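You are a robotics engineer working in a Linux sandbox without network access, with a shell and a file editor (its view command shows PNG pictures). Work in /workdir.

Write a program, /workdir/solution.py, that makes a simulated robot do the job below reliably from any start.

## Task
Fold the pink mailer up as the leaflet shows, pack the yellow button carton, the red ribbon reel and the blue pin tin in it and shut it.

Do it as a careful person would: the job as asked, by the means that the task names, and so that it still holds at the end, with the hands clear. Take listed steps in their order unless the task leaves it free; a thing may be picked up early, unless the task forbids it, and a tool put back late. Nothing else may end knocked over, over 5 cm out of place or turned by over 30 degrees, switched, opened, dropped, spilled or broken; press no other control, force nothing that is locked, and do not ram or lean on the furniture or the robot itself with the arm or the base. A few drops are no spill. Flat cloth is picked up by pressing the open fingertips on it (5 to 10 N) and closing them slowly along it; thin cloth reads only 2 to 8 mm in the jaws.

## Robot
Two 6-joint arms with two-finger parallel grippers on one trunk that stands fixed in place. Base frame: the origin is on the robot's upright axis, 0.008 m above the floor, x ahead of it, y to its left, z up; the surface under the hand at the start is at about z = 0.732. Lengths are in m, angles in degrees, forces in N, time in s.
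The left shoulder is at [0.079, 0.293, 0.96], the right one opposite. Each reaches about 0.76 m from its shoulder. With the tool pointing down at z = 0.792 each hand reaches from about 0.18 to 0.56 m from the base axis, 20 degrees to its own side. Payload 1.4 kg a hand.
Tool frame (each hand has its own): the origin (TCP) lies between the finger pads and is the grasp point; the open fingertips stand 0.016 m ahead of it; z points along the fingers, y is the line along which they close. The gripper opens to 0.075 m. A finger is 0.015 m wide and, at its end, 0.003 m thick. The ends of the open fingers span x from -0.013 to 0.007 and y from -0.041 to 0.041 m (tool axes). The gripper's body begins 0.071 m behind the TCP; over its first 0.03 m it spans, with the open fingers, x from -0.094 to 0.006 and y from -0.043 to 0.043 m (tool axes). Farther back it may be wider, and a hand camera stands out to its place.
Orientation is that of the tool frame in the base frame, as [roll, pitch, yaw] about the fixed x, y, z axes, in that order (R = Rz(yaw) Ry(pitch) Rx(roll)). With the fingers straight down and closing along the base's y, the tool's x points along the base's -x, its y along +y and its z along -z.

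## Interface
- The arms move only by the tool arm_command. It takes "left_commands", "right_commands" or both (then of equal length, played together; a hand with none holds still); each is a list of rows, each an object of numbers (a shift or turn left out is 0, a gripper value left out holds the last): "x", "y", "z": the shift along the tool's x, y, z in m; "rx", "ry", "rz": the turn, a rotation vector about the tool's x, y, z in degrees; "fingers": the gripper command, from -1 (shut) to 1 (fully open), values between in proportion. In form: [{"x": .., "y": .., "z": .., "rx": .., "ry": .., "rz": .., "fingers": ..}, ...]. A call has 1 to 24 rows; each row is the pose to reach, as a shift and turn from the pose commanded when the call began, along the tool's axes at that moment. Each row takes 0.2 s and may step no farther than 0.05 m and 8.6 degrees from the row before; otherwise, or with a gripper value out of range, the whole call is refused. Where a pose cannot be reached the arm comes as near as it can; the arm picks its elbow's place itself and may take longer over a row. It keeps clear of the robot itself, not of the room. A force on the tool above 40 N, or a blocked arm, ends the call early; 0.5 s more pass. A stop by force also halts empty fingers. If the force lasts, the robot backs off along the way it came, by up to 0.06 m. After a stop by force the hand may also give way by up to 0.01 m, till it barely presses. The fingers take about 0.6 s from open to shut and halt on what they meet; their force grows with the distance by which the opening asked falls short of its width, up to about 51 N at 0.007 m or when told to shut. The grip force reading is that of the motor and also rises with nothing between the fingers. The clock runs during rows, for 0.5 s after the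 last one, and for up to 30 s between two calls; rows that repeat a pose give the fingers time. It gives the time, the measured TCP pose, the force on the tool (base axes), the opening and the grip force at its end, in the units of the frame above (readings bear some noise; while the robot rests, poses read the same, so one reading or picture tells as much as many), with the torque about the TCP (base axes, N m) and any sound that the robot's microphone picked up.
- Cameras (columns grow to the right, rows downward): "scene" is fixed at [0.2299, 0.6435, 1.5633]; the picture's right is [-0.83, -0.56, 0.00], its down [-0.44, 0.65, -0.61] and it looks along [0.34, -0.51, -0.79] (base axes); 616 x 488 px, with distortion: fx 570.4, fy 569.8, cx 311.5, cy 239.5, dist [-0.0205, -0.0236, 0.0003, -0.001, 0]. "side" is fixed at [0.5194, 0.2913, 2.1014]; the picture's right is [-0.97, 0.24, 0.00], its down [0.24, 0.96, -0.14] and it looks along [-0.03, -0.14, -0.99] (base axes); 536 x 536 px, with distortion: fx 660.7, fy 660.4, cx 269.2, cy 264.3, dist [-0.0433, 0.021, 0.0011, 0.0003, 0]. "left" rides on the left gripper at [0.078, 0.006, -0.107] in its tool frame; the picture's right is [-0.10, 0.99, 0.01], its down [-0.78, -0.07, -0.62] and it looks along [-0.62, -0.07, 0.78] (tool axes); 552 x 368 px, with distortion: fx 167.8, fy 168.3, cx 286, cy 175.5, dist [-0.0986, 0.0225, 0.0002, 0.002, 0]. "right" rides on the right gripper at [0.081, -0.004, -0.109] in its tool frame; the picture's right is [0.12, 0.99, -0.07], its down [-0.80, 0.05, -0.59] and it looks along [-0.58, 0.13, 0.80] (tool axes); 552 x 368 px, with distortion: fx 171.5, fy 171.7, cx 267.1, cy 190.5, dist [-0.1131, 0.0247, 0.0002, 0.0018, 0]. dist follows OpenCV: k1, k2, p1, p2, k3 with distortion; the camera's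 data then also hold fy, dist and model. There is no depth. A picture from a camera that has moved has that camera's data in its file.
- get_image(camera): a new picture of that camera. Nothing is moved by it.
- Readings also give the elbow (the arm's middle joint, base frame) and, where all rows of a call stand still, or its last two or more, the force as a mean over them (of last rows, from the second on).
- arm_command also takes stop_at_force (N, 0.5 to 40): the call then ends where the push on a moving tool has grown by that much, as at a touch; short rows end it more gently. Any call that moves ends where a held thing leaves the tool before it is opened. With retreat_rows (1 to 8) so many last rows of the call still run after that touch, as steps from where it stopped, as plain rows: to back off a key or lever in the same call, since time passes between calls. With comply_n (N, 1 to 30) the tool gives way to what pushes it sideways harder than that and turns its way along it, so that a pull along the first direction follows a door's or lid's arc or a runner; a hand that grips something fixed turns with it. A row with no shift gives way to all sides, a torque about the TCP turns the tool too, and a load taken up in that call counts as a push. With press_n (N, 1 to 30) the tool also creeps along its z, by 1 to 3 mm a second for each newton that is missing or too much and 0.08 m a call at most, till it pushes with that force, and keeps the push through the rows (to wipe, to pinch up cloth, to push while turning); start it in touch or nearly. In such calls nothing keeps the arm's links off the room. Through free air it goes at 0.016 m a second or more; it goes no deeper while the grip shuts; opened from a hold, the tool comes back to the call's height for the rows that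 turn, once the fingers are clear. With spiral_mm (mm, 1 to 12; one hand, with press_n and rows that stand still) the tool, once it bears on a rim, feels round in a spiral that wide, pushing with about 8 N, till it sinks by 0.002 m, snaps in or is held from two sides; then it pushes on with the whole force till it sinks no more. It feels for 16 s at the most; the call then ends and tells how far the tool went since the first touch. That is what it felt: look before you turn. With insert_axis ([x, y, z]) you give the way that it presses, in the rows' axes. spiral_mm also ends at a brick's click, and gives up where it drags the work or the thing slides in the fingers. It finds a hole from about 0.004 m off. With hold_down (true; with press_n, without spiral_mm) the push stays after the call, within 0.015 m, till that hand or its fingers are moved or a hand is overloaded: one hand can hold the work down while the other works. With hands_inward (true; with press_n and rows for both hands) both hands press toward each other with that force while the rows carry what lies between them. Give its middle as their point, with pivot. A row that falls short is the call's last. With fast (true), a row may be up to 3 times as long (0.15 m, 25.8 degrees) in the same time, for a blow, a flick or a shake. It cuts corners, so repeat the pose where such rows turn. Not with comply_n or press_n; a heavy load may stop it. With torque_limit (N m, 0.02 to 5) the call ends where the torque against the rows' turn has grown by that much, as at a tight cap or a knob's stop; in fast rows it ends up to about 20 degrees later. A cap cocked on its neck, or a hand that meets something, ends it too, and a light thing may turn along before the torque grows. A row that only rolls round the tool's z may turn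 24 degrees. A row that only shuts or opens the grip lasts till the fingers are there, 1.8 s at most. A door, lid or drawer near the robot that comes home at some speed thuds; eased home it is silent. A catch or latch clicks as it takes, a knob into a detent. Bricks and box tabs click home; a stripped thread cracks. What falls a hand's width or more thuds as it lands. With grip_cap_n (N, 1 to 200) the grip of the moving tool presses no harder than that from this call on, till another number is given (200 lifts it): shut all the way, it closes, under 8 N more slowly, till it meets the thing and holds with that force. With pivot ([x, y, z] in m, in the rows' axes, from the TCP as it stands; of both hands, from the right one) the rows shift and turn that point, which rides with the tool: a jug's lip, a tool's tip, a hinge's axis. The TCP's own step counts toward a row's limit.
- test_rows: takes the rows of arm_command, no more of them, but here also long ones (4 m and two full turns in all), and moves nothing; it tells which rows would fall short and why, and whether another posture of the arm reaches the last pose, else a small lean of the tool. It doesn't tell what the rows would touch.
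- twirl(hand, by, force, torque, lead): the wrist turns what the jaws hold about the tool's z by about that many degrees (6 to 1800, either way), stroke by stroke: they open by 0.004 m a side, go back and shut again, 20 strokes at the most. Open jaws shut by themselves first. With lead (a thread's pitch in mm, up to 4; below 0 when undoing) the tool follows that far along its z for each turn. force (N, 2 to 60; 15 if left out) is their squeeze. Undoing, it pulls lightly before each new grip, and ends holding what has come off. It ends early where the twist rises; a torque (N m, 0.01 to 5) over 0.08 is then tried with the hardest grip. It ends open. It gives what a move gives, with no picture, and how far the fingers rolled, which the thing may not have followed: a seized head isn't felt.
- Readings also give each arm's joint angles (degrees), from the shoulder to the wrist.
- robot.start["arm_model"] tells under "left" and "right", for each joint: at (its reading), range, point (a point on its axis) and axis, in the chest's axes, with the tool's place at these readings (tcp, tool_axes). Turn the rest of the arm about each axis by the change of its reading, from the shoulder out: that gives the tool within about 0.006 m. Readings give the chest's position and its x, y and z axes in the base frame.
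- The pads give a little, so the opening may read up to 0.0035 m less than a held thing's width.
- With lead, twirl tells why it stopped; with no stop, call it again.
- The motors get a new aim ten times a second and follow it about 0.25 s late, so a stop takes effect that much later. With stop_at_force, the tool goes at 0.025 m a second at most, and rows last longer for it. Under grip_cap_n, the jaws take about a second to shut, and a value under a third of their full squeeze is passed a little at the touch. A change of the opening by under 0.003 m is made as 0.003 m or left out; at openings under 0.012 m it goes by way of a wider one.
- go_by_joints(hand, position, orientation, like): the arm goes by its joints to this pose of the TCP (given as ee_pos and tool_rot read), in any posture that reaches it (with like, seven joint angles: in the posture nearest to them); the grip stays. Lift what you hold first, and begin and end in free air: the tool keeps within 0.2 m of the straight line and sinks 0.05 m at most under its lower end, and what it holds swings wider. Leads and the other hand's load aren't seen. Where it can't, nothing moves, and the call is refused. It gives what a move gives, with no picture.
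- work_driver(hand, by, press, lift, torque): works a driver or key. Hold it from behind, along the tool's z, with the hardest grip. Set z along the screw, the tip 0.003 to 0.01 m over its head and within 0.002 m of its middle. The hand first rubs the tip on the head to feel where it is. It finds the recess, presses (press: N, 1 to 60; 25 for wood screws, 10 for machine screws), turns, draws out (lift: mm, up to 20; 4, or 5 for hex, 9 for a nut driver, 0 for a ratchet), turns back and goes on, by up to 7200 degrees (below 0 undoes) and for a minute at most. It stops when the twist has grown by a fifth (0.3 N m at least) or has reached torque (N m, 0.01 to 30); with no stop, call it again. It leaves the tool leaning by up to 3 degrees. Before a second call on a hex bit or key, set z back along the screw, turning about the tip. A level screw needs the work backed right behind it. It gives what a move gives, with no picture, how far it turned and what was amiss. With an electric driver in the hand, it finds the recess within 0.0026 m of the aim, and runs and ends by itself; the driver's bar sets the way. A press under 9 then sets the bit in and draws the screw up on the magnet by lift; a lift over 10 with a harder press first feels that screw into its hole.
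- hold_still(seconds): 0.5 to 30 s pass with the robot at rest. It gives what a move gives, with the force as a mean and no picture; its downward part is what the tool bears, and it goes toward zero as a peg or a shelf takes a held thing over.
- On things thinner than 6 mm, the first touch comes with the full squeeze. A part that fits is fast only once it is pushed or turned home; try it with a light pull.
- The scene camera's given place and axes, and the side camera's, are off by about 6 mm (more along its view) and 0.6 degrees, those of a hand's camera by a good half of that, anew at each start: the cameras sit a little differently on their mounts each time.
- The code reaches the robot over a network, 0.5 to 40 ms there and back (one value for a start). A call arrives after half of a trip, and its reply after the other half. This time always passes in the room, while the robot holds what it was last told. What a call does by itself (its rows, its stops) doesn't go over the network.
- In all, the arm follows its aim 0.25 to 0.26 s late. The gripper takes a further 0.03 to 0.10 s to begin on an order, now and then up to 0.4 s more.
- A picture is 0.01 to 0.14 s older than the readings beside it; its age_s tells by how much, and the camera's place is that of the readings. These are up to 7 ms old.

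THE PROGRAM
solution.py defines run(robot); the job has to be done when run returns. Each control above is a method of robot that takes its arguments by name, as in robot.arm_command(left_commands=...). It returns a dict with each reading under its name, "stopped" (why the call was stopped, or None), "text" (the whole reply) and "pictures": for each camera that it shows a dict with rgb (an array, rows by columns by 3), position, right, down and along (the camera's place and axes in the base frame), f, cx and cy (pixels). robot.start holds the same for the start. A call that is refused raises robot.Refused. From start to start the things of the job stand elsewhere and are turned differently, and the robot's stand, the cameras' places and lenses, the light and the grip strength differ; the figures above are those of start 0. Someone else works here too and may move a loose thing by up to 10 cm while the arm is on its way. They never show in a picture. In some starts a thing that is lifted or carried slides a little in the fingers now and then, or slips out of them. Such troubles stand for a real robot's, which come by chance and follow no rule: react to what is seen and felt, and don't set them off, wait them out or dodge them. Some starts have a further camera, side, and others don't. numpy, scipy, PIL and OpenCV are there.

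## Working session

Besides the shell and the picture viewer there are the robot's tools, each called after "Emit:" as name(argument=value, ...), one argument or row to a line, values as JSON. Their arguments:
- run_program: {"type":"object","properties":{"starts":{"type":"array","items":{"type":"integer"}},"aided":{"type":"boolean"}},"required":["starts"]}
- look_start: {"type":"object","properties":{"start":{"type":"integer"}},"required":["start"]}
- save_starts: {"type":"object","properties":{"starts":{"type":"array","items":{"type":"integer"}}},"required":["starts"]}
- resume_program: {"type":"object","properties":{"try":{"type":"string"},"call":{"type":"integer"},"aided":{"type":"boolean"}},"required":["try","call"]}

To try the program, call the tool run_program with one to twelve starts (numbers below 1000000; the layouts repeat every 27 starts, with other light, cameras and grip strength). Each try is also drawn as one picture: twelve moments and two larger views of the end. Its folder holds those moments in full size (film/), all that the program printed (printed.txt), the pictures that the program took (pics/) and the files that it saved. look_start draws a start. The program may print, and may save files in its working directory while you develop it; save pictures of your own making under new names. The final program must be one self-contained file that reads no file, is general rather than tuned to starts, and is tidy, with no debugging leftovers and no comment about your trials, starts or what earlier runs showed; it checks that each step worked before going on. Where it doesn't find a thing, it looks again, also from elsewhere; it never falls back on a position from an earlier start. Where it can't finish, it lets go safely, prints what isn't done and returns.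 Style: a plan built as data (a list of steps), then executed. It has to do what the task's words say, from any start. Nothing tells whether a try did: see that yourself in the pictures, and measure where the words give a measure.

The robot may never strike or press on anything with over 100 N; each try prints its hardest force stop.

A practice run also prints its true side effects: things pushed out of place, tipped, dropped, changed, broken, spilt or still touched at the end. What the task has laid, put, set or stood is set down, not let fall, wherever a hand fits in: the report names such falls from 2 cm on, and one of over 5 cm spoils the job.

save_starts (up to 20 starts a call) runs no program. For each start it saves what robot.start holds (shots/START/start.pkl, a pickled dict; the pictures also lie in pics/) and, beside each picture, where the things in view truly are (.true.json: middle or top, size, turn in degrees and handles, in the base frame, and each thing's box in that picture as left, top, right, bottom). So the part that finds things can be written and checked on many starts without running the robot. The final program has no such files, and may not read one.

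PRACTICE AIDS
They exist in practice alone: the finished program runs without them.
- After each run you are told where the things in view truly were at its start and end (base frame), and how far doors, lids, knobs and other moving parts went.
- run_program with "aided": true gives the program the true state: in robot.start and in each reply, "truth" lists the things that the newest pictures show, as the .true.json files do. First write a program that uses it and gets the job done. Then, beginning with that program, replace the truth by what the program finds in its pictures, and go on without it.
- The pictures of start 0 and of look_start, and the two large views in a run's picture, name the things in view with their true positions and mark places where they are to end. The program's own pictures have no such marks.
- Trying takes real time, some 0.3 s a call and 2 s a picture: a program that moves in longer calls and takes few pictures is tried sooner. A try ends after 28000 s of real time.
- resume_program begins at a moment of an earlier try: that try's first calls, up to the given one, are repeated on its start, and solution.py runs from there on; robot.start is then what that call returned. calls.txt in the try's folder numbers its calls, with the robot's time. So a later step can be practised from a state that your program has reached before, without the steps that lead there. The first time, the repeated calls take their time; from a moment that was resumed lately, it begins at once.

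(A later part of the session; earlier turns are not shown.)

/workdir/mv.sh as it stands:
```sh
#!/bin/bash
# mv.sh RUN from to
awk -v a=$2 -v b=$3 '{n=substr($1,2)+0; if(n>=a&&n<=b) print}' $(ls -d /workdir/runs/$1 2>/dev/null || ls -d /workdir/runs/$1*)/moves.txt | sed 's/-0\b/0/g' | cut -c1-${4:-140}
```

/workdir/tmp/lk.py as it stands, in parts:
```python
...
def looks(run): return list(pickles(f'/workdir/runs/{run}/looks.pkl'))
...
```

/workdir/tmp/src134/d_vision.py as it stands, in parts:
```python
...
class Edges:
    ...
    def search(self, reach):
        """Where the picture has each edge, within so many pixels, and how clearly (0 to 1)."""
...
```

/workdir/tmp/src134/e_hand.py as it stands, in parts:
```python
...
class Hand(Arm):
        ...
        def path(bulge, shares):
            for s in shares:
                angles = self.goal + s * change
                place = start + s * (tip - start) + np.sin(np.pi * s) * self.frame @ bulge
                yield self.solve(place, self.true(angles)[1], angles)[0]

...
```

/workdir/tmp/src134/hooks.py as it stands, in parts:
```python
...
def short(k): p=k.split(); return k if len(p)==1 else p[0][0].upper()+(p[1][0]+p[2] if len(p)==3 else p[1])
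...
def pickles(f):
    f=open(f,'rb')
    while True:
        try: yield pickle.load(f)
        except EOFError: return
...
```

```bash
cd /workdir; ./mv.sh 134_start74 1096 1330 150
```

```text
#1097 fold_wing:29 r 85,162,139 e1,0,0 f0,0,0 g0 c0,-1,0,1 
#1099 fold_wing:30 r 81,119,100 e-2,-1,-2 f1,0,0 g0 c0,-1,0,1 
#1101 fold_wing:31 r 66,120,105 e2,0,3 f0,0,-1 g0 c0,-1,0,1 back=90
#1103 fold_wing:32 r 44,118,101 e-5,-1,-1 f-2,0,0 g0 c-3,-3,0,0 lid=7 Rwing=14
#1105 fold_wing:32 r 39,119,100 e-1,1,-2 f-1,-2,-1 g0 c-4,-4,0,-1 Rwing=16
#1107 fold_wing:32 r 32,117,99 e1,4,-3 f-1,-3,0 g0 c-4,-5,0,-1 Rwing=31
#1109 fold_wing:32 r 22,104,104 e-1,-2,2 f0,-3,-1 g0 c-4,-4,0,-1 Rwing=60
#1111 fold_wing:32 r 18,94,108 e-2,-3,2 f0,-2,0 g0 c-3,-3,0,0 lid=3 Rwing=79
#1113 fold_wing:32 r 15,86,110 e-4,-2,2 f3,-3,-2 g0 c-3,-3,0,1 Rwing=92
#1115 fold_wing:32 r 21,78,112 e-1,0,1 f3,-3,-2 g0 c-2,-2,0,1 lid=0 Rwing=102
#1117 fold_wing:33 r 29,71,112 e2,2,-1 f-3,-2,0 g0 c-1,-1,0,2 Rwing=113
#1119 fold_wing:33 r 40,61,117 e7,1,4 f-2,-1,0 g0 c2,-1,0,2 lid=-3 Rwing=126
#1121 fold_wing:33 r 39,60,117 e6,-1,3 f-1,0,1 g0 c2,-1,0,2 
#1123 fold_wing:33 r 35,60,114 e1,-1,1 f0,0,1 g0 c2,-1,0,2 
#1125 fold_wing:33 r 41,57,115 e1,2,1 f-2,-1,-1 g0 c3,-1,0,2 Rwing=131
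#1127 fold_wing:33 r 44,55,112 e0,2,-3 f0,-1,-1 g0 c4,0,0,3 
#1130 fold_wing:35 r 24,152,123 e4,0,5 f0,0,-2 g0 c5,-1,0,2 Rwing=78
#1132 fold_wing:36 r -1,188,129 e-1,-2,-1 f0,0,0 g0 c5,-1,0,2 
#1138 hold:20 l -60,40,29 e0,-1,0 f0,1,0 g32 c0,-2,0,1 
#1140 hold:20 l -57,73,118 e3,-1,2 f-1,0,0 g32 c0,-2,0,1 
#1142 hold:20 l -1,190,128 e-1,0,-2 f0,0,1 g0 c0,-2,0,1 
#1148 hold:24 r -67,72,106 e-1,0,-1 f0,1,0 g49 c-1,-1,0,1 
#1154 hold:26 r -68,39,29 e-3,1,-1 f0,0,0 g49 c0,-1,0,1 
#1156 hold:27 r -58,38,31 e1,0,1 f0,0,-1 g2 c0,-1,0,1 
#1158 hold:30 r -60,40,29 e-1,2,-1 f0,-1,-13 g2 c0,-1,0,1 
#1160 hold:30 r -59,41,29 e0,3,-1 f0,-1,-12 g2 c0,-1,0,1 
#1166 fold_wing:29 l 84,163,138 e0,1,-1 f0,0,0 g0 c1,0,0,1 
#1168 fold_wing:30 l 84,119,101 e0,-1,-2 f0,1,1 g0 c1,0,0,1 
#1170 fold_wing:31 l 64,119,104 e0,-1,2 f0,0,-1 g0 c1,0,0,1 
#1172 fold_wing:32 l 45,119,102 e-4,-1,0 f-2,0,0 g0 c0,0,1,1 Lwing=10
#1174 fold_wing:32 l 39,118,102 e-1,0,0 f-2,-1,-1 g0 c0,0,1,1 Lwing=14
#1176 fold_wing:32 l 34,115,101 e3,2,0 f-1,-3,-1 g0 c0,0,1,1 Lwing=23
#1178 fold_wing:32 l 24,105,102 e0,-2,0 f-1,-2,0 g0 c0,0,1,1 Lwing=51 lid=7
#1180 fold_wing:32 l 22,98,108 e1,0,3 f0,-3,-2 g0 c0,0,1,1 Lwing=63
#1182 fold_wing:32 l 17,86,108 e-3,-3,0 f1,-2,0 g0 c0,0,0,1 Lwing=90 lid=2
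#1184 fold_wing:32 l 19,79,111 e-3,0,-1 f2,-3,-1 g0 c0,0,0,1 Lwing=102
#1186 fold_wing:33 l 27,70,112 e0,1,-1 f-2,-4,-1 g0 c0,0,0,1 Lwing=117 lid=-2
#1188 fold_wing:33 l 38,61,115 e4,1,2 f0,-2,-1 g0 c0,0,0,1 Lwing=131
#1190 fold_wing:33 l 39,61,115 e5,1,2 f1,-2,0 g0 c1,0,0,1 lid=-4
#1192 fold_wing:33 l 35,60,114 e2,0,1 f2,-1,0 g0 c1,0,0,1 
#1194 fold_wing:33 l 38,56,113 e-2,0,-1 f-1,-2,-1 g0 c1,0,0,1 Lwing=139
#1196 fold_wing:33 l 46,52,114 e0,1,-1 f3,-2,-1 g0 c1,0,0,0 Lwing=153
#1199 fold_wing:35 l 20,153,118 e0,1,0 f1,-2,0 g0 c1,0,0,0 Lwing=91
#1201 fold_wing:36 l 0,189,129 e0,-1,-1 f0,0,1 g0 c1,0,0,0 lid=-2
#1207 bend_tuck:48 l 61,119,242 e-1,1,-1 f-1,0,0 g40 c1,0,0,0 
#1209 bend_tuck:49 l 60,54,202 e-1,-2,1 f1,0,0 g40 c1,0,0,0 
#1211 bend_tuck:50 l 61,55,200 e0,-1,-1 f0,1,0 g2 c1,0,0,0 
#1213 bend_tuck:53 l 84,51,173 e-5,-5,4 f3,0,-1 g2 c4,-3,0,-2 back=85 lid=-16 tuck=98
#1216 bend_tuck:55 l 9,119,206 e1,1,1 f2,1,0 g24 c4,-3,0,-1 back=90 lid=-2 tuck=58
#1218 bend_tuck:56 l -1,190,129 e-1,0,-1 f0,-1,1 g0 c4,-3,0,-1 
#1224 hold:20 r -58,37,31 e1,-2,2 f0,0,0 g33 c1,0,0,1 
#1226 hold:20 r -56,71,119 e3,-2,3 f0,0,-1 g33 c1,0,0,1 
#1228 hold:20 r 1,189,130 e1,-1,0 f0,1,0 g0 c1,0,0,1 
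#1234 take_tuck:79 l -55,121,169 e-1,1,-1 f0,-1,1 g0 c-2,-1,0,1 
#1236 take_tuck:80 r 63,94,232 e0,-1,0 f0,0,0 g64 c-2,-1,0,1 
#1242 take_tuck:82 l -13,32,150 e1,2,0 f0,-1,0 g0 c0,0,0,1 
#1244 take_tuck:83 r 60,4,201 e-3,-1,-3 f0,0,1 g64 c0,0,0,1 
#1246 take_tuck:85 r 53,6,189 e-2,1,-3 f0,0,0 g64 c0,0,0,1 lid=3 tuck=65
#1248 take_tuck:85 r 45,7,187 e-1,2,-1 f0,-1,-1 g64 c0,0,0,1 tuck=70
#1250 take_tuck:85 r 37,6,178 e-1,1,-2 f0,-1,-2 g64 c0,0,0,1 lid=7 tuck=79
#1252 take_tuck:85 r 37,6,166 e-2,1,-7 f1,1,-2 g64 c0,0,0,1 tuck=94
#1254 take_tuck:85 r 45,2,176 e5,-3,3 f1,1,-3 g64 c0,0,0,1 tuck=83
#1256 take_tuck:85 r 36,5,168 e-3,0,-5 f0,1,-1 g64 c0,0,0,1 tuck=91
#1258 take_tuck:85 r 40,5,173 e0,0,0 f0,0,-2 g64 c0,0,0,1 tuck=85
#1260 take_tuck:85 r 41,6,165 e2,1,0 f1,0,-2 g64 c0,0,0,1 tuck=97
#1262 take_tuck:85 r 47,6,166 e4,1,5 f1,0,-3 g64 c0,0,0,1 
#1264 take_tuck:85 r 47,6,166 e5,1,5 f1,-1,-4 g64 c0,0,0,1 tuck=100
#1266 take_tuck:85 r 45,4,163 e2,-1,1 f1,-1,-3 g64 c0,0,0,1 tuck=104
#1268 take_tuck:85 r 36,5,160 e-2,0,2 f1,-1,-3 g48 c0,0,0,1 tuck=107
#1270 take_tuck:86 l -54,181,149 e0,1,-1 f0,0,0 g0 c0,0,0,1 
#1272 lower_lid:101 l -89,71,59 e0,1,0 f0,-4,-1 g0 c0,0,0,1 
#1278 lower_lid:103 l -65,11,14 e-1,1,0 f2,-2,-1 g0 c2,1,0,0 
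#1280 lower:97 r 22,1,154 e-3,-4,0 f-1,1,-2 g43 c1,1,0,0 lid=11
#1282 lower:97 r 13,2,149 e2,-3,4 f0,0,-3 g43 c1,1,0,0 lid=17
#1284 lower:97 r 12,2,149 e1,-3,4 f0,1,-3 g43 c1,1,0,0 
#1286 lower:97 r 4,4,142 e7,-1,7 f0,0,-4 g43 c0,-1,0,-1 lid=21 tuck=115
#1288 lower:97 r 4,3,142 e7,-2,7 f-1,0,-5 g43 c0,-1,0,-1 
#1290 lower:97 r 4,3,142 e6,-2,6 f-1,0,-5 g43 c0,-1,0,-1 
#1292 lower:97 r 3,3,141 e6,-2,5 f-1,0,-6 g43 c0,-1,0,-1 
#1294 lower:97 r -1,6,133 e13,1,9 f-1,-2,-7 g43 c-5,-3,0,-4 Rtop=95 tuck=127
#1296 lower:97 r -1,5,133 e13,0,9 f-2,-2,-7 g43 c-5,-3,0,-4 
#1298 lower:97 r -3,5,132 e12,0,8 f-2,-2,-8 g43 c-5,-3,0,-4 
#1300 lower:97 r -3,5,132 e11,0,8 f-3,-3,-9 g44 c-5,-3,0,-4 
#1302 lower_lid:105 l -93,141,73 e1,1,-1 f-1,1,2 g0 c-5,-3,0,-4 
#1304 lower_lid:107 l 98,141,116 e0,1,-1 f0,0,0 g68 c-5,-3,0,-3 
#1306 lower_lid:108 l 96,19,34 e-2,0,-1 f0,0,0 g68 c-5,-3,0,-3 Rwing=76
#1312 lower_lid:110 l 64,20,20 e-2,1,-6 f0,1,-8 g67 c-7,2,0,2 tuck=130
#1314 lower:97 r -23,-3,127 e-8,-8,3 f-2,-1,-9 g43 c-28,5,0,0 
#1316 lower:97 r -23,-2,125 e-8,-7,1 f-2,0,-8 g43 c-28,5,0,0 
#1318 lower:97 r -23,2,122 e-9,-3,-1 f0,0,-9 g43 c-30,1,0,-1 tuck=134
#1320 lower:97 r -22,9,116 e-8,4,-8 f0,0,-8 g43 c-35,-4,0,-2 
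#1322 lower:97 r -20,11,108 e4,6,-2 f2,-3,-10 g44 c-36,-4,0,-2 
#1324 lower:97 r -20,10,109 e4,5,-1 f3,-4,-10 g44 c-37,-4,0,-2 
#1326 lower:97 r -20,10,109 e4,5,-1 f4,-4,-10 g44 c-37,-4,0,-2 
#1328 lower:97 r -20,9,109 e4,4,-1 f5,-5,-10 g44 c-37,-4,0,-2 
#1330 - l 64,17,26 e0,-4,6 f0,0,-1 g75 c-37,-4,0,-2 
```

```bash
cd /workdir && cat > tmp/wingstat.py <<'E'
import sys,glob,re,pickle
sys.path[:0]=['src']
import hooks
from hooks import *
for d in sorted(sum((glob.glob(f'runs/{r}_*') for r in sys.argv[1:]),[])):
    out=[]
    try: L=list(pickles(d+'/looks.pkl'))
    except Exception as e: continue
    mv=open(d+'/moves.txt').read().splitlines()
    for l in L:
        if len(l['scans'])==1 and 'wing' in l['scans'][0] and l['true']:
            k=l['scans'][0]; s=short(k)
            vals=[int(m.group(1)) for x in mv if l['n']-60<int(x.split()[0][1:])<=l['n'] and 'fold_wing' in x for m in [re.search(s+r'=(-?\d+)',x)] if m]
            out.append(f"{s[0]} x{l['after'].origin[0]:.0f} max{max(vals or [0])} true{l['true'].folds[k]:.0f} seen{l['after'].folds[k]:.0f}")
    print(d[5:],' | '.join(out))
E
OMP_NUM_THREADS=1 python3 tmp/wingstat.py 131 132 133 134
```

```text
131_start54 R x379 max151 true90 seen92 | L x379 max150 true89 seen88
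131_start55 R x388 max151 true90 seen89 | L x391 max153 true90 seen91
131_start56 R x382 max148 true87 seen87 | L x386 max146 true87 seen92
131_start59 R x388 max146 true87 seen89 | L x391 max145 true85 seen86
131_start60 R x434 max3 true-1 seen-2 | R x432 max158 true93 seen95 | L x436 max148 true88 seen87
131_start63 R x388 max144 true86 seen86 | L x390 max152 true90 seen90
131_start64 R x390 max149 true88 seen87 | L x388 max150 true89 seen89
131_start66 R x391 max152 true90 seen92 | L x392 max150 true90 seen93
132_start57 R x386 max151 true91 seen92 | L x385 max148 true88 seen88
132_start58 R x391 max146 true87 seen90 | L x391 max148 true88 seen88
132_start60 R x432 max153 true92 seen93 | L x434 max148 true88 seen87
132_start61 R x391 max147 true87 seen88 | L x392 max149 true89 seen91
132_start62 
132_start65 R x387 max145 true87 seen87 | L x386 max149 true88 seen89
132_start66 R x392 max154 true92 seen93 | L x396 max148 true88 seen90
132_start67 R x390 max151 true90 seen92 | L x389 max152 true90 seen91
133_start62 R x384 max-1 true-1 seen-0 | R x385 max-1 true-1 seen-0 | R x386 max1 true-1 seen-0 | R x386 max-1 true-1 seen-0
133_start68 R x385 max146 true87 seen90 | L x383 max147 true88 seen88
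133_start69 R x392 max143 true85 seen86 | L x394 max150 true90 seen90
133_start72 R x388 max142 true84 seen84 | L x389 max147 true88 seen87
133_start73 R x391 max146 true87 seen86 | L x393 max142 true84 seen84
133_start84 R x382 max150 true89 seen89 | L x382 max151 true90 seen91
133_start87 R x459 max11 true-2 seen-1 | R x458 max147 true87 seen89 | L x460 max144 true86 seen90
133_start93 R x396 max148 true88 seen91 | L x396 max144 true86 seen87
134_start62 
134_start74 R x388 max131 true78 seen82 | L x388 max153 true91 seen92
134_start75 R x420 max136 true78 seen83 | L x421 max148 true88 seen87
134_start76 R x386 max131 true77 seen81 | L x384 max152 true90 seen96
134_start84 R x392 max120 true57 seen58 | R x391 max146 true87 seen90 | L x390 max154 true91 seen91
134_start87 R x439 max131 true77 seen80 | L x440 max144 true86 seen91
```

```bash
cd /workdir && n=$(grep -m1 'fold_wing right' runs/133_start68/log.txt | cut -d' ' -f1 | tr -d '#'); ./mv.sh 133_start68 $((n-42)) $n; grep -n "def fold_wing" -A22 tmp/solution114.py
```

```text
#1064 fold_wing:27 r 82,165,135 e-1,1,-1 f0,0,0 g0 c0,-1,0,0 
#1066 fold_wing:28 r 81,122,99 e-1,0,-1 f0,0,0 g0 c0,-1,0,0 
#1068 fold_wing:29 r 64,123,100 e1,1,1 f-1,0,0 g0 c0,-1,0,0 back=90
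#1070 fold_wing:29 r 44,120,99 e-4,-1,0 f-3,0,0 g0 c0,-1,1,0 lid=6 Rwing=17
#1072 fold_wing:29 r 36,118,98 e-2,-1,-1 f-1,-1,0 g0 c0,-1,1,0 Rwing=26
#1074 fold_wing:29 r 28,115,98 e-1,0,0 f0,-3,0 g0 c-1,-1,1,0 Rwing=38
#1076 fold_wing:29 r 21,107,101 e-1,-1,1 f0,-3,0 g0 c-1,-1,1,0 Rwing=54
#1078 fold_wing:29 r 22,98,105 e3,0,2 f0,-3,-1 g0 c-1,-1,1,0 Rwing=65
#1080 fold_wing:29 r 16,88,108 e-3,0,0 f2,-4,-1 g0 c-1,-1,0,0 lid=2 Rwing=85
#1082 fold_wing:29 r 23,78,111 e1,0,0 f1,-2,0 g0 c0,-1,0,0 Rwing=102
#1084 fold_wing:30 r 27,71,110 e0,2,-2 f-1,-2,0 g0 c0,-1,0,0 lid=-1 Rwing=114
#1086 fold_wing:30 r 37,60,116 e3,0,2 f0,-1,1 g0 c0,-1,0,0 Rwing=131
#1088 fold_wing:30 r 37,60,115 e4,0,2 f1,-2,1 g0 c0,-1,0,0 
#1090 fold_wing:30 r 35,61,113 e1,0,-1 f2,-1,1 g0 c0,-1,0,0 Rwing=127
#1092 fold_wing:30 r 39,56,116 e-1,1,2 f2,-3,-2 g0 c0,-1,0,0 lid=-4 Rwing=136
#1094 fold_wing:30 r 45,53,115 e1,1,0 f3,-2,-1 g0 c0,-1,0,0 Rwing=146
#1097 fold_wing:32 r 19,152,115 e1,1,-1 f0,0,0 g0 c0,-1,0,0 lid=-2 Rwing=87
#1099 fold_wing:33 r -2,189,129 e-2,-1,-1 f0,1,0 g0 c0,-1,0,0 
1582:def fold_wing(hand):
1583-    """Sweeps a wing inward, well past square. It is pushed low down, where the lid gives least."""
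1584-    def at(angle, push=0):
1585-        give, height, radius = (interp(angle, (0, 12, 50, 100, 150), values) for values in (
1586-            (lid - 4, lid + 6, lid + 8, 0, -9), (36, 36, 36, 48, 52), (40, 40, 40, 37, 37)))
1587-        swung = rot(Z, angle)
1588-        place = HINGE + 77 * Y + height * along(give) + swung @ (3, radius, 0)
1589-        axes = leaning(interp(angle, (0, 120), (55, 70)), interp(angle, (0, 70, 150), (-15, -5, 35)), 52)
1590-        return Way(place, axes, 0, -push * swung @ X)
1591-
1592-    lid = hand.job.mailer.folds['lid']
1593-    hand.swing(at(0).but((20, 42, 36)))
1594-    hand.go(at(0).but(20 * X), speed=90)
1595-    hand.follow([at(0)] + [at(angle, 2.8) for angle in (12, 26, 40, 55, 70, 85, 100)], within=8)
1596-    hand.follow([at(angle, 2.5) for angle in (115, 130, 142, 154)], within=4)
1597-    hand.job.wait(SETTING_TIME)
1598-    hand.go(*(at(angle) for angle in (135, 115, 95, 80)), at(80).but((0, 60, 10)), speed=70)
1599-    hand.park()
1600-    hand.job.expect({f'{hand.side} wing': 88})
1601-    hand.job.look(f'{hand.side} wing')
1602-
1603-
1604-def bend_tuck(hand):
```

```bash
cd /workdir && sed -n 1,135p src/h_walls.py; ./mv.sh 134_start74 1072 1096
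```

```text
from g_survey import *


# ---------------------------------------------------------------- holding the mailer

ON_BASE = Way((30, 15, 1), leaning(0, 0, 35))
ON_FLAP = Way((0, 128, 1), leaning(0, 10, 38))
ON_BACK = Way((100, 50, 1), leaning(-90, 10, 38))
ON_RIDGE = Way((-10, 87, 67), leaning(55, 18, 7))
CLAMP = Way((-59, 38, 30), leaning(-90, 0, 43))


def hold(hand, way):
    """Holds the mailer down with the fingertips, or by its front wall; with None, lets go of it."""
    if way is ON_FLAP and hand.job.mailer.folds[f'{hand.side} outer'] > 80:
        way = ON_RIDGE
    if hand.holding is way:
        return
    if hand.holding:
        hand.let_go()
        hand.job.look()
    if way is CLAMP:
        around = way.but(interp(hand.job.mailer.folds['front'], (50, 90), (-28, -6)) * X, gap=50)
        hand.swing(around.back(50).but(40 * Z))
        hand.job.check()
        hand.go(around, speed=80)
        hand.go(way.but(gap=12), way, grip=25)
        if not 1 < hand.width < 8:
            raise Trouble('the front wall is not between the fingers')
        hand.press(way, 12)
        hand.job.expect({'front': 90})
    elif way:
        hand.swing(way.back(70))
        hand.job.check()
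        hand.go(way.back(15), speed=120)
        hand.press(way, 20)
    if way:
        hand.holding = way
        hand.job.check(25)


def make_room(hand, needs):
    """The other hand moves the mailer by its front wall to where the next stage goes best."""
    job = hand.job
    job.mailer = job.frame = job.spot = job.table.best_spot(job.mailer, needs)
    hand.other.go(CLAMP.but(Z), speed=40, spin=15)
    job.look()


# ---------------------------------------------------------------- front wall, back wall and ears

SETTING_TIME = 5    # a crease takes its set while it is held overfolded


def lift_front(hand):
    """One finger stands inside the front crease while the other hooks the flat wall's edge up."""
    def at(height, tilt=-4.5, gap=75, push=0, twist=0):
        axes = rot(Y, tilt) @ leaning(-90, 0, 8)
        return one_finger(np.array([-52, v, height]), axes, gap, -X, -push * Z, twist * Y)

    v = -50 if hand.job.frame.origin[1] > 150 else 50
    hand.swing(at(48))
    hand.job.check()
    hand.go(at(22))
    hand.creep(at(1))
    hand.running = 0 * hand.running
    hand.go(*(at(0, push=24 * share, twist=-.45 * share) for share in (.2, .55, 1)), keep=True)
    hand.go(at(0, gap=66, push=24, twist=-.45).but(gap=54), keep=True, grip=15)
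    hand.go(*(at(1 + tilt / 25, tilt, 66 - tilt / 15, 24 - tilt / 8, .3).but(gap=54)
              for tilt in (8, 18, 28, 38)), keep=True, speed=200, spin=50)
    if hand.width > 56:
        hand.job.wait(2)
    hand.go(at(2, 22, 62, 10).but(gap=54), at(2, 22, 75, 3), at(25, 22), at(60, 0), speed=60)
    hand.job.expect({'front': 0})
    hand.job.look('front')


def fold_front(hand):
    """Gets a finger under the front wall's lifted edge and sweeps the wall well past upright."""
    def at(u, w, gap=68, force=0 * Z):
        return one_finger(np.array([u, 25, w]), leaning(-90, min(20, room + (u + 130) / 3), 30), gap, X, force)

    def on_wall(radius, angle, inward=0, push=0, deep=0):
        u, _, w = -59 * X + rot(Y, angle) @ (-radius, 0, -1) + deep * np.array([.34, 0, -.94])
        return at(u, w, 40, rot(Y, angle) @ (inward, 0, push))

    for room in 20, 15, 10, 5, 0:    # the pitch for which the robot's trunk leaves room
        with suppress(OutOfReach):
            hand.swing(at(-130, 50))
            hand.go(at(-130, 20), at(-128, 4))
            break
    else:
        raise Trouble('there is no room for the hand before the front wall')
    hand.follow([on_wall(62, angle, 2, 2.5, 13) for angle in range(22, 71, 12)]
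                + [on_wall(48, angle, 0, 4) for angle in range(85, 131, 15)])
    hand.follow([on_wall(48, 142, 0, 5)], within=2.5)
    hand.job.wait(SETTING_TIME)
    hand.go(*(on_wall(48, angle) for angle in (130, 110, 90)), at(-75, 46), at(-80, 90), speed=70)
    hand.park()
    hand.job.expect({'front': 82})
    hand.job.look('front')


def lift_back(hand):
    """Pins the back wall while the other hand raises the base, so that the crease takes a set."""
    def raised(angle, pull=0):
        return CLAMP.turned(angle / 4 * Y, -59 * X).but(118 * (X - rot(Y, angle) @ X), force=pull * rot(Y, angle) @ Z)

    clamp = hand.other
    clamp.go(CLAMP, raised(hand.job.mailer.folds['back']), grip=45)
    hold(hand, ON_BACK)
    clamp.go(*(raised(angle, 1.5) for angle in range(10, 71, 10)), speed=70)
    hand.job.wait(SETTING_TIME)
    clamp.go(*(raised(angle) for angle in (58, 47, 36)), speed=70)
    hand.let_go()
    clamp.go(*(raised(angle) for angle in (22, 10)))
    clamp.press(CLAMP, 12)
    hand.job.expect({'back': 33, 'lid': 0})
    hand.job.look('back')


def behind_lid(angle, radius, v=58, push=0, above=0):
    """A fingertip behind the back wall or the lid, while these stand at the given angle."""
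    place = 59 * X + rot(Y, -angle) @ (radius, v, above + interp(angle, (20, 90), (-25, -3)))
    return Way(place, leaning(0, interp(angle, (20, 100), (25, 0)), 42), 0, push * rot(Y, -angle) @ Z)


def fold_back(hand):
    """Raises the back wall by the lid, and overfolds it from near its crease."""
    hand.job.look('back')
    now = hand.job.mailer.folds['back'] - 3
    steep = leaning(0, 20, 15)
    hand.swing(behind_lid(now, 196, 96, above=70).but(axes=steep))
    hand.go(behind_lid(now, 196, 96).but(axes=steep), behind_lid(now, 196, 76).but(axes=leaning(0, 22, 33)),
            behind_lid(now, 196),
#1073 hold:24 l -68,72,106 e-2,0,-1 f0,1,1 g49 c-1,0,0,0 
#1079 hold:26 l -69,38,29 e-4,0,-1 f0,2,0 g49 c0,-1,0,0 
#1081 hold:27 l -59,40,29 e0,2,-1 f0,-2,0 g2 c0,-1,0,0 
#1083 hold:30 l -62,42,26 e-3,4,-4 f0,-1,-10 g2 c0,-1,0,0 
#1085 hold:30 l -61,42,26 e-2,4,-4 f0,-1,-10 g2 c0,-1,0,0 
#1091 make_room:46 l -62,40,29 e-3,2,-2 f0,1,1 g2 c-3,-3,0,1 
```

```bash
cd /workdir && sed -n 135,290p src/h_walls.py
```

```text
            behind_lid(now, 196),
            *(behind_lid(angle, 206 - angle / 3, push=1.2) for angle in range(30, 91, 10) if angle > now),
            speed=80)
    hand.go(behind_lid(102, 165, 58, 1.5), behind_lid(115, 120, 58, 2), behind_lid(122, 80, 50, 3), speed=60)
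    hand.go(behind_lid(130, 56, 30, 3))
    hand.follow([behind_lid(142, 55, 30, 5.5)], limit=18, within=4)
    hand.job.wait(6 * SETTING_TIME)
    hand.go(behind_lid(128, 55, 30), behind_lid(118, 90, 50), behind_lid(108, 150), behind_lid(95, 175),
            behind_lid(76, 175), behind_lid(70, 190, 190).but(axes=leaning(0, 18, 30)), speed=80)
    hand.park()
    hand.job.expect({'back': 84, 'lid': 0, 'left back ear': -10, 'right back ear': 0})
    hand.job.look('back')


def fold_ear(hand, wall):
    """Sweeps an ear inward round its upright crease."""
    rear = 1 if wall == 'back' else -1

    def at(angle, push=0):
        swung = rot(Z, rear * angle)
        place = (61 * rear, 90, interp(angle, (0, 90), (14, 18))) + swung @ (3.5 * rear, 42, 0)
        yaw = interp(angle, (15, 120), (38 if wall == 'back' else 55, 70))
        pitch = interp(angle, (0, 70, 150), (-1, 4, 22) if wall == 'back' else (12, 4, -1))
        lean = interp(angle, (0, 40), (25, 30)) if wall == 'back' else 30
        return Way(place, leaning(yaw, pitch, lean), 0, -push * rear * swung @ X)

    behind = at(0).but(24 * rear * X, axes=leaning(30, 2, 26) if wall == 'back' else at(0).axes)
    hand.swing(Way((0, 170, 80), leaning(50, 10, 24)))
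    hand.go(Way((70 * rear, 166, 62), leaning(40, 0, 22)), behind.but((0, 24, 18)), behind, speed=90)
    hand.follow([at(angle, 1.1) for angle in range(0, 101, 20)], limit=9)
    hand.follow([at(angle, 1) for angle in (120, 138, 150)], limit=9, within=3)
    hand.job.wait(SETTING_TIME)
    hand.go(*(at(angle) for angle in (135, 115, 95, 80)), at(80).but((-5, 60, 40)), speed=70)
    hand.park()
    hand.job.expect({f'{hand.side} {wall} ear': 88})
    hand.job.look(wall, f'{hand.side} {wall} ear')


# ---------------------------------------------------------------- the side walls

def straighten_back(hand):
    """A back wall that leans lifts its ears into the roll's way; a push on the lid sets it upright."""
    now = hand.job.mailer.folds['back'] - 7
    hand.swing(behind_lid(now, 195, 170))
    hand.go(behind_lid(now, 195), behind_lid(85, 195, push=.5), behind_lid(98, 195, push=.5),
            behind_lid(98, 195, push=.5), behind_lid(76, 195), behind_lid(76, 195, 170), speed=70)
    hand.park()
    hand.job.expect({'back': 84})
    hand.job.look()


def under_flap(outer, bend, push=0):
    """A finger behind the inner wall, with the outer wall raised and the inner one bent so far."""
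    def toward(angle):
        return rot(X, angle) @ Y

    inner = outer + bend
    ridge = (-12, 93.3, 0) + 63.1 * toward(outer) + 6.6 * toward(outer + bend / 2)
    axes = leaning(0, 24, interp(inner, (60, 130, 200, 250), (40, 25, 15, 0)))
    at_edge = ridge + 60 * toward(inner) + 22 * axes[:, 2] * (0, 1, 1) - 9 * toward(140)
    on_face = ridge + 40 * toward(inner) - interp(inner, (150, 220), (4.5, 1.5)) * toward(inner + 90)
    place = np.maximum(at_edge + ramp(inner, 50, 80) * (on_face - at_edge), (-99, 0, 3))
    gap = interp(inner, (110, 170), (0, 72)) if inner < 190 else 95 - place[1] + interp(inner, (190, 230), (14, 0))
    return one_finger(place, axes, gap, Y, push * toward(inner + 90))


def raise_flat_side(hand):
    """The other hand tips the mailer sideways, so that a finger gets under the flap."""
    low = under_flap(10, 8)
    hand.swing(low.but((0, 30, 50)))
    hand.other.go(CLAMP.turned(-8 * X, 100 * Y), speed=30, spin=10)
    hand.go(low.but((0, 28, 8)), low)
    hand.other.go(CLAMP, speed=30, spin=10)
    hand.other.press(CLAMP, 12)
    stages = (16, 16), (24, 24), (35, 30), (50, 34), (65, 36), (80, 40), (90, 48), (90, 65), (90, 80), (90, 95)
    hand.follow([under_flap(*stage, 1.5) for stage in stages], grip=45)


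def raise_curled_side(hand):
    """A flap that has been rolled and has sprung back is raised by its outer wall."""
    def at(angle, push=0):
        lean, gap = (interp(angle, (50, 90), span) for span in ((42, 17), (72, 52)))
        place = (-12, 93.3, 0) + rot(X, angle) @ (0, 55, -3)
        return one_finger(place, leaning(0, 24, lean), gap, -Y, push * rot(X, angle) @ Z)

    now = hand.job.mailer.folds[f'{hand.side} outer']
    hand.swing(at(now - 14).but((0, 30, 55)))
    hand.go(at(now - 14).but((0, 20, 5)), at(now - 14))
    hand.follow([at(angle, 2) for angle in np.linspace(now, 90, 5)], grip=45)


def roll_side(hand):
    """Raises a side wall, rolls its inner half over the ears and works the tabs into their slots."""
    job, outer = hand.job, f'{hand.side} outer'

    def pinch(lean=0, twist=0, push=0, gap=0):
        return Way((-8, 89.4 - .27 * lean, 32), leaning(0, 23.5, lean), gap, -push * Z, twist * X)

    def rolled(effort, share=1):
        return pinch(-min(effort, 9 + 5 * share), share * interp(effort, (0, 4, 24), (.6, 1.2, 2.4)), share * 12)

    def twist_in():
        """Twists ever harder, till a little past the clicks. Gives the last effort."""
        effort, last = 0, 20
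        with suppress(OutOfReach):
            hand.go(rolled(0))
            while effort < last:
                clicked = job.clicks > 1
                hand.go(rolled(effort + 2), spin=10)
                effort += 2
                if job.clicks > 1 and not clicked:
                    last = effort + 4
        return effort

    if job.mailer.folds[outer] > 80:
        if job.clicks > 1:
            return None
        hand.swing(pinch(gap=50).but(60 * Z))
        hand.go(pinch(gap=50))
    else:
        if 'back' in job.loose:
            straighten_back(hand)
        (raise_flat_side if job.mailer.folds[outer] < 20 else raise_curled_side)(hand)
        job.clicks = 0
        hand.follow([under_flap(90, bend, 1.5) for bend in (110, 125, 140, 152)])
    hand.go(pinch(), pinch(), pinch(), grip=35)
    for rock in 8, 12, 15:
        hand.go(pinch(0, 0, 4), pinch())
        if hand.width > 11.5:
            hand.go(pinch(rock, -rock / 10), pinch(rock, -rock / 10))
            hand.go(pinch())
        effort = twist_in()
        if job.clicks > 1:
            break
    job.wait(SETTING_TIME)
    for share in .65, .35, .1:
        hand.go(rolled(effort - 3, share), grip=35 * share)
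    hand.go(rolled(effort - 3, 0).but(gap=36), pinch(gap=36), pinch(gap=36).but(60 * Z), speed=80, grip=35)
    hand.park()
    job.expect(dict(zip(side_folds(hand.side), (90, 85, 95) if job.clicks > 1 else (52, 40, 72))))
    job.look(outer)
    return None if job.clicks > 1 else 'the tabs did not click'


def lock_side(hand):
    """Presses on a side wall's ridge, so that its tabs are right home."""
    job, side = hand.job, hand.side
    hand.swing(ON_RIDGE.but(18 * Z))
    hand.creep(ON_RIDGE)
    for push in (12, 22, 28):
        hand.go(ON_RIDGE.but(-2 * Z, force=-push * Z), keep=True)
    hand.go(ON_RIDGE.but(force=-15 * Z), ON_RIDGE, ON_RIDGE.but(40 * Z))
    hand.park()
    job.settle({'front': 89, 'back': 88, f'{side} front ear': 90, f'{side} back ear': 90,
                **dict(zip(side_folds(side), ROLLED))})
    job.look(f'{side} outer')
```

```bash
cd /workdir && grep -E '\[2[4-8]\]' runs/133_start87/log.txt | cut -c1-200 | head -6; n=$(grep -m1 'bend_tuck' runs/133_start87/log.txt | cut -d' ' -f1 | tr -d '#'); ./mv.sh 133_start87 $((n+18)) $((n+110))
```

```text
#1224 876s [24] fold_wing right FAIL the right wing crease stands at -1 degrees 459,45,7
#1273 906s [24] fold_wing right ok 458,45,6 Rwing=87
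#1340 946s [25] fold_wing left ok 460,43,6 Lwing=86
#1357 972s [26] bend_tuck left ok 462,41,4 tuck=58
#1461 1033s [27] shut_lid right FAIL Trouble('the right hand is caught on something')['shut_lid:141', 'lower_lid:95', 'follow:183'] 438,39,3 lid=40 tuck=129
#1377 take_tuck:79 l -10,32,151 e4,2,1 f-1,-1,0 g0 c0,0,0,1 
#1379 take_tuck:80 r 61,5,210 e2,-1,6 f0,0,-1 g64 c0,0,0,1 
#1381 take_tuck:82 r 53,5,194 e2,0,2 f-1,0,-1 g64 c0,0,0,1 lid=4
#1383 take_tuck:82 r 46,4,187 e0,-1,-1 f-1,1,-1 g64 c0,0,0,1 tuck=65
#1385 take_tuck:82 r 43,5,185 e5,0,6 f-1,0,-4 g64 c0,0,0,1 tuck=69
#1387 take_tuck:82 r 27,9,162 e-11,4,-17 f0,0,1 g64 c1,0,0,0 lid=7 tuck=97
#1389 take_tuck:82 r 38,4,183 e0,-1,3 f0,1,-2 g64 c1,0,0,0 tuck=76
#1391 take_tuck:82 r 44,3,179 e5,-2,6 f0,1,-4 g64 c1,0,0,0 
#1393 take_tuck:82 r 42,3,175 e3,-2,2 f0,1,-3 g64 c1,0,0,0 tuck=84
#1395 take_tuck:82 r 33,7,154 e-7,2,-12 f0,1,-1 g64 c1,0,0,0 tuck=107
#1397 take_tuck:82 r 44,3,171 e5,-2,6 f1,1,-3 g64 c1,0,0,0 lid=3 tuck=95
#1399 take_tuck:82 r 38,7,162 e-2,2,-4 f1,0,-2 g64 c1,0,0,0 tuck=103
#1401 take_tuck:82 r 37,8,151 e-6,3,-10 f1,0,0 g64 c1,0,0,0 tuck=115
#1403 take_tuck:82 r 45,7,162 e2,2,1 f0,1,-1 g64 c1,0,0,0 lid=0 tuck=108
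#1405 take_tuck:82 r 51,5,177 e13,0,19 f0,0,-4 g49 c1,0,0,0 lid=5 tuck=88
#1407 take_tuck:82 r 37,6,156 e-2,1,-2 f0,-1,-2 g49 c1,0,0,0 tuck=114
#1409 take_tuck:83 l -53,183,149 e1,3,-1 f0,-3,1 g0 c1,0,0,0 tuck=117
#1411 lower_lid:89 l 99,140,77 e1,0,1 f0,0,0 g69 c1,0,0,0 
#1413 lower_lid:90 l 102,15,41 e5,-5,7 f0,1,-2 g69 c1,0,0,0 
#1419 lower_lid:94 l 69,20,20 e3,0,-6 f-1,0,-8 g68 c0,-1,0,0 
#1421 lower_lid:95 r 23,6,146 e-3,1,-8 f-2,0,0 g42 c-5,-1,0,0 tuck=124
#1423 lower_lid:95 r 20,6,147 e-5,1,-7 f-1,0,1 g42 c-7,-1,0,0 
#1425 lower_lid:95 r 23,5,151 e-2,0,-3 f-1,1,0 g42 c-7,0,0,0 tuck=121
#1427 lower_lid:95 r 15,5,152 e4,0,7 f-1,0,-1 g45 c-7,0,0,0 lid=8 tuck=116
#1429 lower_lid:95 r 14,4,151 e3,-1,6 f-1,0,-2 g45 c-7,0,0,0 
#1431 lower_lid:95 r 14,4,150 e4,-1,5 f-1,0,-3 g42 c-8,0,0,0 tuck=119
#1433 lower_lid:95 r 12,4,146 e2,-1,1 f-1,0,-2 g45 c-8,0,0,0 
#1435 lower_lid:95 r -1,5,134 e2,0,-1 f-1,0,-2 g43 c-16,-2,0,0 lid=14 tuck=131
#1437 lower_lid:95 r -10,5,128 e4,0,4 f-1,0,-2 g43 c-21,-2,0,0 lid=18 tuck=135
#1439 lower_lid:95 r -10,5,128 e5,0,4 f-1,0,-2 g43 c-21,-2,0,0 
#1441 lower_lid:95 r -11,5,127 e4,0,3 f-1,0,-3 g43 c-21,-2,0,0 
#1443 lower_lid:95 r -12,5,125 e2,0,1 f-2,0,-2 g43 c-21,-2,0,0 
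#1449 lower_lid:94 l 71,20,21 e5,0,-6 f-1,0,-7 g68 c2,0,0,1 lid=22
#1451 lower_lid:95 r -14,5,119 e1,0,-4 f-3,1,0 g43 c-25,-3,0,-1 
#1453 lower_lid:95 r -23,5,111 e1,0,1 f-1,0,-2 g43 c-29,-3,0,0 lid=26
#1455 lower_lid:95 r -31,4,99 e0,-1,4 f5,-4,-3 g43 c-29,-3,0,0 lid=37
#1457 lower_lid:95 r -23,1,91 e7,-4,14 f6,-4,-5 g47 c-22,0,0,0 lid=40 tuck=129
#1459 lower_lid:95 r -23,0,92 e7,-5,14 f7,-5,-6 g47 c-22,0,0,0 
#1461 lower_lid:95 r -23,1,91 e8,-4,13 f8,-5,-8 g47 c-22,0,0,0 
#1463 - l 71,19,24 e1,-1,3 f0,0,0 g69 c-21,0,0,0 
#1465 - l 80,60,105 e5,2,2 f0,-2,-1 g69 c-21,0,0,0 
#1467 - l 0,191,130 e0,1,0 f0,-2,0 g0 c-21,0,0,0 
```

```bash
cd /workdir && cat > tmp/slide1.py <<'E'
import sys,glob,re
for d in sorted(sum((glob.glob(f'runs/{r}_*') for r in sys.argv[1:]),[])):
    try: mv=open(d+'/moves.txt').read().splitlines()
    except: continue
    st={}; out=[]; prev=None
    x=[l for l in open(d+'/log.txt') if 'bend_tuck' in l]
    for l in mv:
        if 'lower' in l and ' l ' in l and prev: out.append(prev); prev=None
        for k,v in re.findall(r'(\w+)=(-?\d+)',l): st[k]=int(v)
        if 'lower' in l and ' r ' in l: prev=f"{re.search(r' c(\S+)',l).group(1)} L{st.get('lid')} T{st.get('tuck')}"
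        if 'shut_lid' in l and prev: out.append(prev); prev=None
    if x: print(d[5:],x[0].split()[6],' | '.join(out))
E
python3 tmp/slide1.py 114 131 132 133 2>&1 || true; grep -E '\[2[4-8]\]|\[\]|GAVE' runs/133_start87/log.txt | cut -c1-200 | tail -5
```

```text
114_start27 392,100,3 -1,-1,0,-0 L-4 T60 | 0,-1,0,-0 L6 T106 | -18,1,0,2 L56 T135
114_start30 385,66,2 -3,-1,0,-0 L0 T58 | -1,0,0,-1 L6 T104 | -6,-1,0,-2 L68 T128
114_start31 393,12,-3 -3,0,0,0 L-2 T59 | -1,1,0,0 L6 T100 | -2,2,0,0 L65 T124
114_start34 397,15,-3 -1,-0,0,-0 L0 T58 | 1,-1,0,-0 L8 T100 | -0,1,0,-0 L68 T122
114_start37 384,101,2 -2,-2,0,-0 L-2 T59 | -1,0,0,-0 L6 T93 | 15,2,0,-1 L60 T105 | 1,-1,0,-1 L54 T51 | 1,-1,0,1 L54 T57 | 3,0,0,-0 L86 T57 | 1,-1,0,0 L54 T52 | 0,-2,0,1 L54 T57 | -1,-2,0,-0 L86 T57 | 0,-2,0,-1 L54 T56
114_start39 390,7,-3 -3,-0,0,0 L0 T58 | -1,-0,0,-1 L8 T98 | 4,-1,0,-1 L70 T114
114_start43 386,55,2 -2,0,0,-1 L0 T58 | -2,0,0,-1 L8 T99 | -4,1,0,-1 L67 T124
114_start44 394,27,1 -1,0,0,1 L0 T58 | 0,-0,0,-1 L8 T96 | 1,-0,0,-1 L66 T124
114_start47 388,65,1 -3,0,0,0 L-3 T58 | -1,1,0,0 L6 T100 | 1,-0,0,0 L69 T114
114_start49 386,14,-8 -0,-1,0,0 L-2 T60 | 1,-0,0,-0 L6 T99 | 2,-0,0,-1 L67 T119
114_start50 417,150,5 -2,-0,0,1 L-3 T60 | -1,0,0,1 L2 T108 | 5,-1,0,-0 L70 T110
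114_start51 400,55,1 -3,-0,0,-0 L-2 T59 | -2,-0,0,-1 L7 T97 | 5,-5,0,-1 L70 T110
131_start54 383,116,4 -3,-1,0,1 L-2 T59 | 1,-2,0,-1 L4 T114 | 1,-1,0,-0 L64 T117
131_start55 395,101,3 -1,-0,0,0 L-2 T59 | -0,-0,0,-0 L3 T113 | 1,3,0,0 L64 T117
131_start56 390,174,7 -3,-2,0,0 L-2 T59 | -1,-1,0,-0 L3 T120 | 2,1,0,-0 L61 T117
131_start59 395,73,1 -4,-0,0,-1 L-2 T59 | 1,0,0,-1 L5 T108 | -5,1,0,-1 L63 T123
131_start60 439,74,2 -2,-1,0,-0 L-1 T59 | -0,-1,0,-1 L5 T114 | -15,1,0,-1 L50 T131
131_start63 393,60,-0 -2,1,0,-0 L-3 T60 | -1,1,0,-0 L5 T113 | -0,1,0,-0 L62 T122
131_start64 392,106,4 -3,-1,0,-0 L-3 T60 | -1,-0,0,-0 L4 T115 | -0,2,0,-1 L63 T120
131_start66 396,13,-3 -2,1,0,0 L-2 T59 | -0,1,0,-1 L6 T122 | -8,3,0,-2 L50 T128
132_start57 388,71,2 -14,-3,0,-2 L23 T130 | -12,-3,0,-2 L50 T130
132_start58 395,12,-2 -1,-3,0,-1 L40 T113 | 5,-1,0,1 L69 T110
132_start60 437,66,1 -6,-2,0,-1 L38 T119 | -2,0,0,-0 L64 T118
132_start61 395,17,-3 -4,-0,0,-0 L37 T119 | 6,0,0,-0 L66 T110
132_start65 390,27,1 -7,-5,0,-1 L30 T123 | -1,-1,0,-1 L62 T120
132_start66 399,13,-2 -5,1,0,0 L31 T123 | 4,2,0,-0 L63 T112
132_start67 392,127,3 -3,-1,0,0 L34 T120 | -2,-2,0,-0 L65 T117
133_start68 386,109,4 -1,-1,0,1 L35 T122 | 1,-1,0,0 L67 T119
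133_start69 397,100,1 -6,-1,0,-0 L36 T124 | 4,-1,0,-1 L68 T112
133_start72 392,131,6 -8,0,0,-0 L31 T120 | 1,1,0,-1 L64 T113
133_start73 396,146,8 -13,-4,0,0 L29 T125 | -17,-10,0,-2 L71 T128
133_start84 385,66,2 -8,-4,0,-1 L30 T128 | -2,-2,0,-2 L66 T121
133_start87 462,41,4 -21,-2,0,0 L18 T135
133_start93 400,14,-6 -1,-2,0,-0 L33 T114 | 2,-1,0,-0 L68 T113
#1483 1054s [] raise_lid right FAIL Trouble('the mailer is not in sight')['hold:34', 'check:101', 'look:94'] 438,39,3 tuck=172
#1505 1074s [] raise_lid right FAIL Trouble('the mailer is not in sight')['hold:34', 'check:101', 'look:94'] 438,39,3
#1527 1093s [] raise_lid right FAIL Trouble('the mailer is not in sight')['hold:34', 'check:101', 'look:94'] 438,39,3
#1549 1112s [] raise_lid right FAIL Trouble('the mailer is not in sight')['hold:34', 'check:101', 'look:94'] 438,39,3
#1565 1122s GAVE UP
```

```bash
cd /workdir && grep -n "def rods" -A22 src/b_arm.py; grep -n "def clearance" -A12 src/*.py; grep -n "def balls" -A12 src/c_mailer.py; grep 'lower' runs/134_start84/moves.txt | sed 's/-0\b/0/g' | cut -c1-120; grep -B3 -A1 ' - ' runs/134_start75/moves.txt | grep lower | cut -c1-120 | head -12
```

```text
123:    def rods(self, angles, gap):
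124-        """The arm's shape, a rod to a row: start, end, radius. The first two are the camera."""
125-        tip, axes, pivots, spindles = self.true(angles)
126-        hand = [((0, 0, -138), (85, 0, -138), 6), ((88, 0, -135), (88, 0, -133), 22),
127-                ((-44, 0, -117), (-44, 0, -200), 31), ((-88, -37, -93), (-88, 37, -93), 6)]
128-        hand += [((x, -28, -104), (x, 28, -104), 20) for x in (-12, -44, -76)]
129-        hand += [((0, sign * (gap / 2 + 2), -3), (x, sign * (gap / 2 + y), -87), 3)
130-                 for sign in (-1, 1) for x, y in ((3, 3), (0, 15), (-20, 12), (-40, 9), (-60, 6))]
131-        wrist, elbow = pivots[4], pivots[2]
132-        arm = [(wrist - 40 * spindles[4], wrist + 30 * spindles[4], 35),
133-               (pivots[3], wrist + 20 * spindles[4], 33), (elbow, pivots[3], 35), (pivots[1], elbow, 48)]
134-        return np.array([(*tip + axes @ a, *tip + axes @ b, radius) for a, b, radius in hand]
135-                        + [(*a, *b, radius) for a, b, radius in arm])
136-
137-
138-def clearance(rods, balls):
139-    """The least distance between rods and balls (rows of centre and radius)."""
140-    offsets, span = balls[:, None, :3] - rods[:, :3], rods[:, 3:6] - rods[:, :3]
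141-    offsets -= np.clip(dot(offsets, span) / dot(span, span), 0, 1)[..., None] * span
142-    return (norm(offsets, axis=-1) - rods[:, 6] - balls[:, 3:]).min()
src/b_arm.py:138:def clearance(rods, balls):
src/b_arm.py-139-    """The least distance between rods and balls (rows of centre and radius)."""
src/b_arm.py-140-    offsets, span = balls[:, None, :3] - rods[:, :3], rods[:, 3:6] - rods[:, :3]
src/b_arm.py-141-    offsets -= np.clip(dot(offsets, span) / dot(span, span), 0, 1)[..., None] * span
src/b_arm.py-142-    return (norm(offsets, axis=-1) - rods[:, 6] - balls[:, 3:]).min()
109:    def balls(self):
110-        points = np.vstack([BLANK.inside, (BLANK.point - 2 * BLANK.normal)[BLANK.cut][::3]])
111-        panels = np.r_[BLANK.panel_at(BLANK.inside), BLANK.panel[BLANK.cut][::3]]
112-        return np.c_[self.place(panels, points), np.full(len(points), 2)]
113-
114-    def first_hit(self, eye, points, limit=np.inf):
115-        """The panel seen from the eye toward each point (limit 1: before it); -1 where there is none."""
116-        turns, shifts = self.frames()
117-        start = (eye - shifts)[:, None] @ turns
118-        rays = (points - eye) @ turns
119-        reach = (HALF_CARD * np.sign(start[..., 2]) - start[..., 2]) / (rays[..., 2] + 1e-9)
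120-        hit = BLANK.panel_at(start + reach[..., None] * rays) == np.arange(len(turns))[:, None]
121-        hit &= (reach > 0) & (reach < limit)
#1331 lower_lid:101 l -91,71,58 e-2,1,-1 f0,-1,-1 g0 c-1,-1,0,0 
#1337 lower_lid:103 l -63,12,12 e1,2,-2 f-2,-1,2 g0 c2,0,0,-1 
#1339 lower:97 r 24,2,155 e-2,-3,1 f-1,1,-2 g42 c2,0,0,-1 lid=9
#1341 lower:97 r 14,4,147 e3,-1,2 f0,0,-3 g42 c1,-1,0,-1 lid=14 tuck=115
#1343 lower:97 r 3,4,140 e5,-1,5 f0,0,-3 g43 c1,-1,0,-1 lid=21
#1345 lower:97 r 3,3,140 e6,-2,5 f-1,1,-3 g43 c1,-1,0,-1 
#1347 lower:97 r 1,3,137 e3,-2,2 f-1,1,-3 g43 c1,-1,0,-1 
#1349 lower:97 r -14,6,122 e0,1,-2 f-2,1,-2 g43 c0,-3,0,-1 lid=36 tuck=119
#1351 lower_lid:105 l -91,142,73 e3,2,-1 f-2,0,3 g0 c0,-3,0,-1 
#1353 lower_lid:107 l 99,140,114 e1,1,-2 f0,0,0 g68 c0,-3,0,-1 
#1355 lower_lid:108 l 93,20,28 e-5,0,-6 f0,1,2 g68 c0,-3,0,-1 
#1361 lower_lid:110 l 70,21,20 e4,1,-6 f-1,0,-8 g67 c1,-2,0,1 
#1363 lower:97 r -15,7,119 e0,2,-4 f-1,1,-1 g43 c1,-5,0,0 
#1365 lower:97 r -24,10,107 e-1,5,-3 f-2,-1,-2 g43 c0,-6,0,0 lid=48
#1367 lower:97 r -24,10,107 e0,5,-3 f0,-2,-3 g43 c0,-6,0,0 
#1369 lower:97 r -24,9,108 e0,4,-2 f0,-3,-4 g43 c0,-6,0,0 
#1371 lower:97 r -31,6,93 e0,1,-2 f1,1,-4 g43 c2,-4,0,0 lid=58 tuck=116
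#1373 lower:97 r -30,3,81 e1,-2,4 f4,0,-3 g48 c3,-3,0,0 lid=65
#1252 lower:97 r 11,4,148 e0,-1,3 f0,-0,-3 g42 c0,1,0,0 lid=16
#1254 lower:97 r 4,3,141 e7,-2,6 f1,-0,-4 g43 c-1,1,0,0 lid=20 tuck=117
#1255 lower:97 r 5,4,141 e8,-1,6 f0,-0,-4 g43 c-1,1,0,0 
#1329 lower:97 r 14,3,147 e3,-2,2 f1,0,-4 g44 c6,2,0,-2 
#1331 lower:97 r 7,3,141 e9,-2,5 f0,-0,-4 g44 c6,2,0,-2 lid=21 tuck=116
#1332 lower:97 r 8,3,141 e11,-2,5 f0,0,-4 g44 c6,2,0,-2 
#1402 lower:97 r 6,3,141 e9,-2,6 f-2,1,-2 g43 c3,0,0,2 
#1404 lower:97 r 6,3,141 e9,-2,6 f-3,1,-2 g43 c3,0,0,2 
#1406 lower:97 r 3,3,138 e0,0,0 f0,0,0 g43 c1,0,0,1 tuck=120
#1515 lower:97 r -23,5,110 e1,-0,0 f0,-1,-3 g44 c-25,-3,2,3 
#1517 lower:97 r -19,3,110 e11,-2,15 f-0,-5,-9 g45 c-25,-3,2,3 tuck=142
#1519 lower:97 r -18,3,111 e12,-2,16 f-0,-7,-10 g45 c-25,-3,2,3 
```

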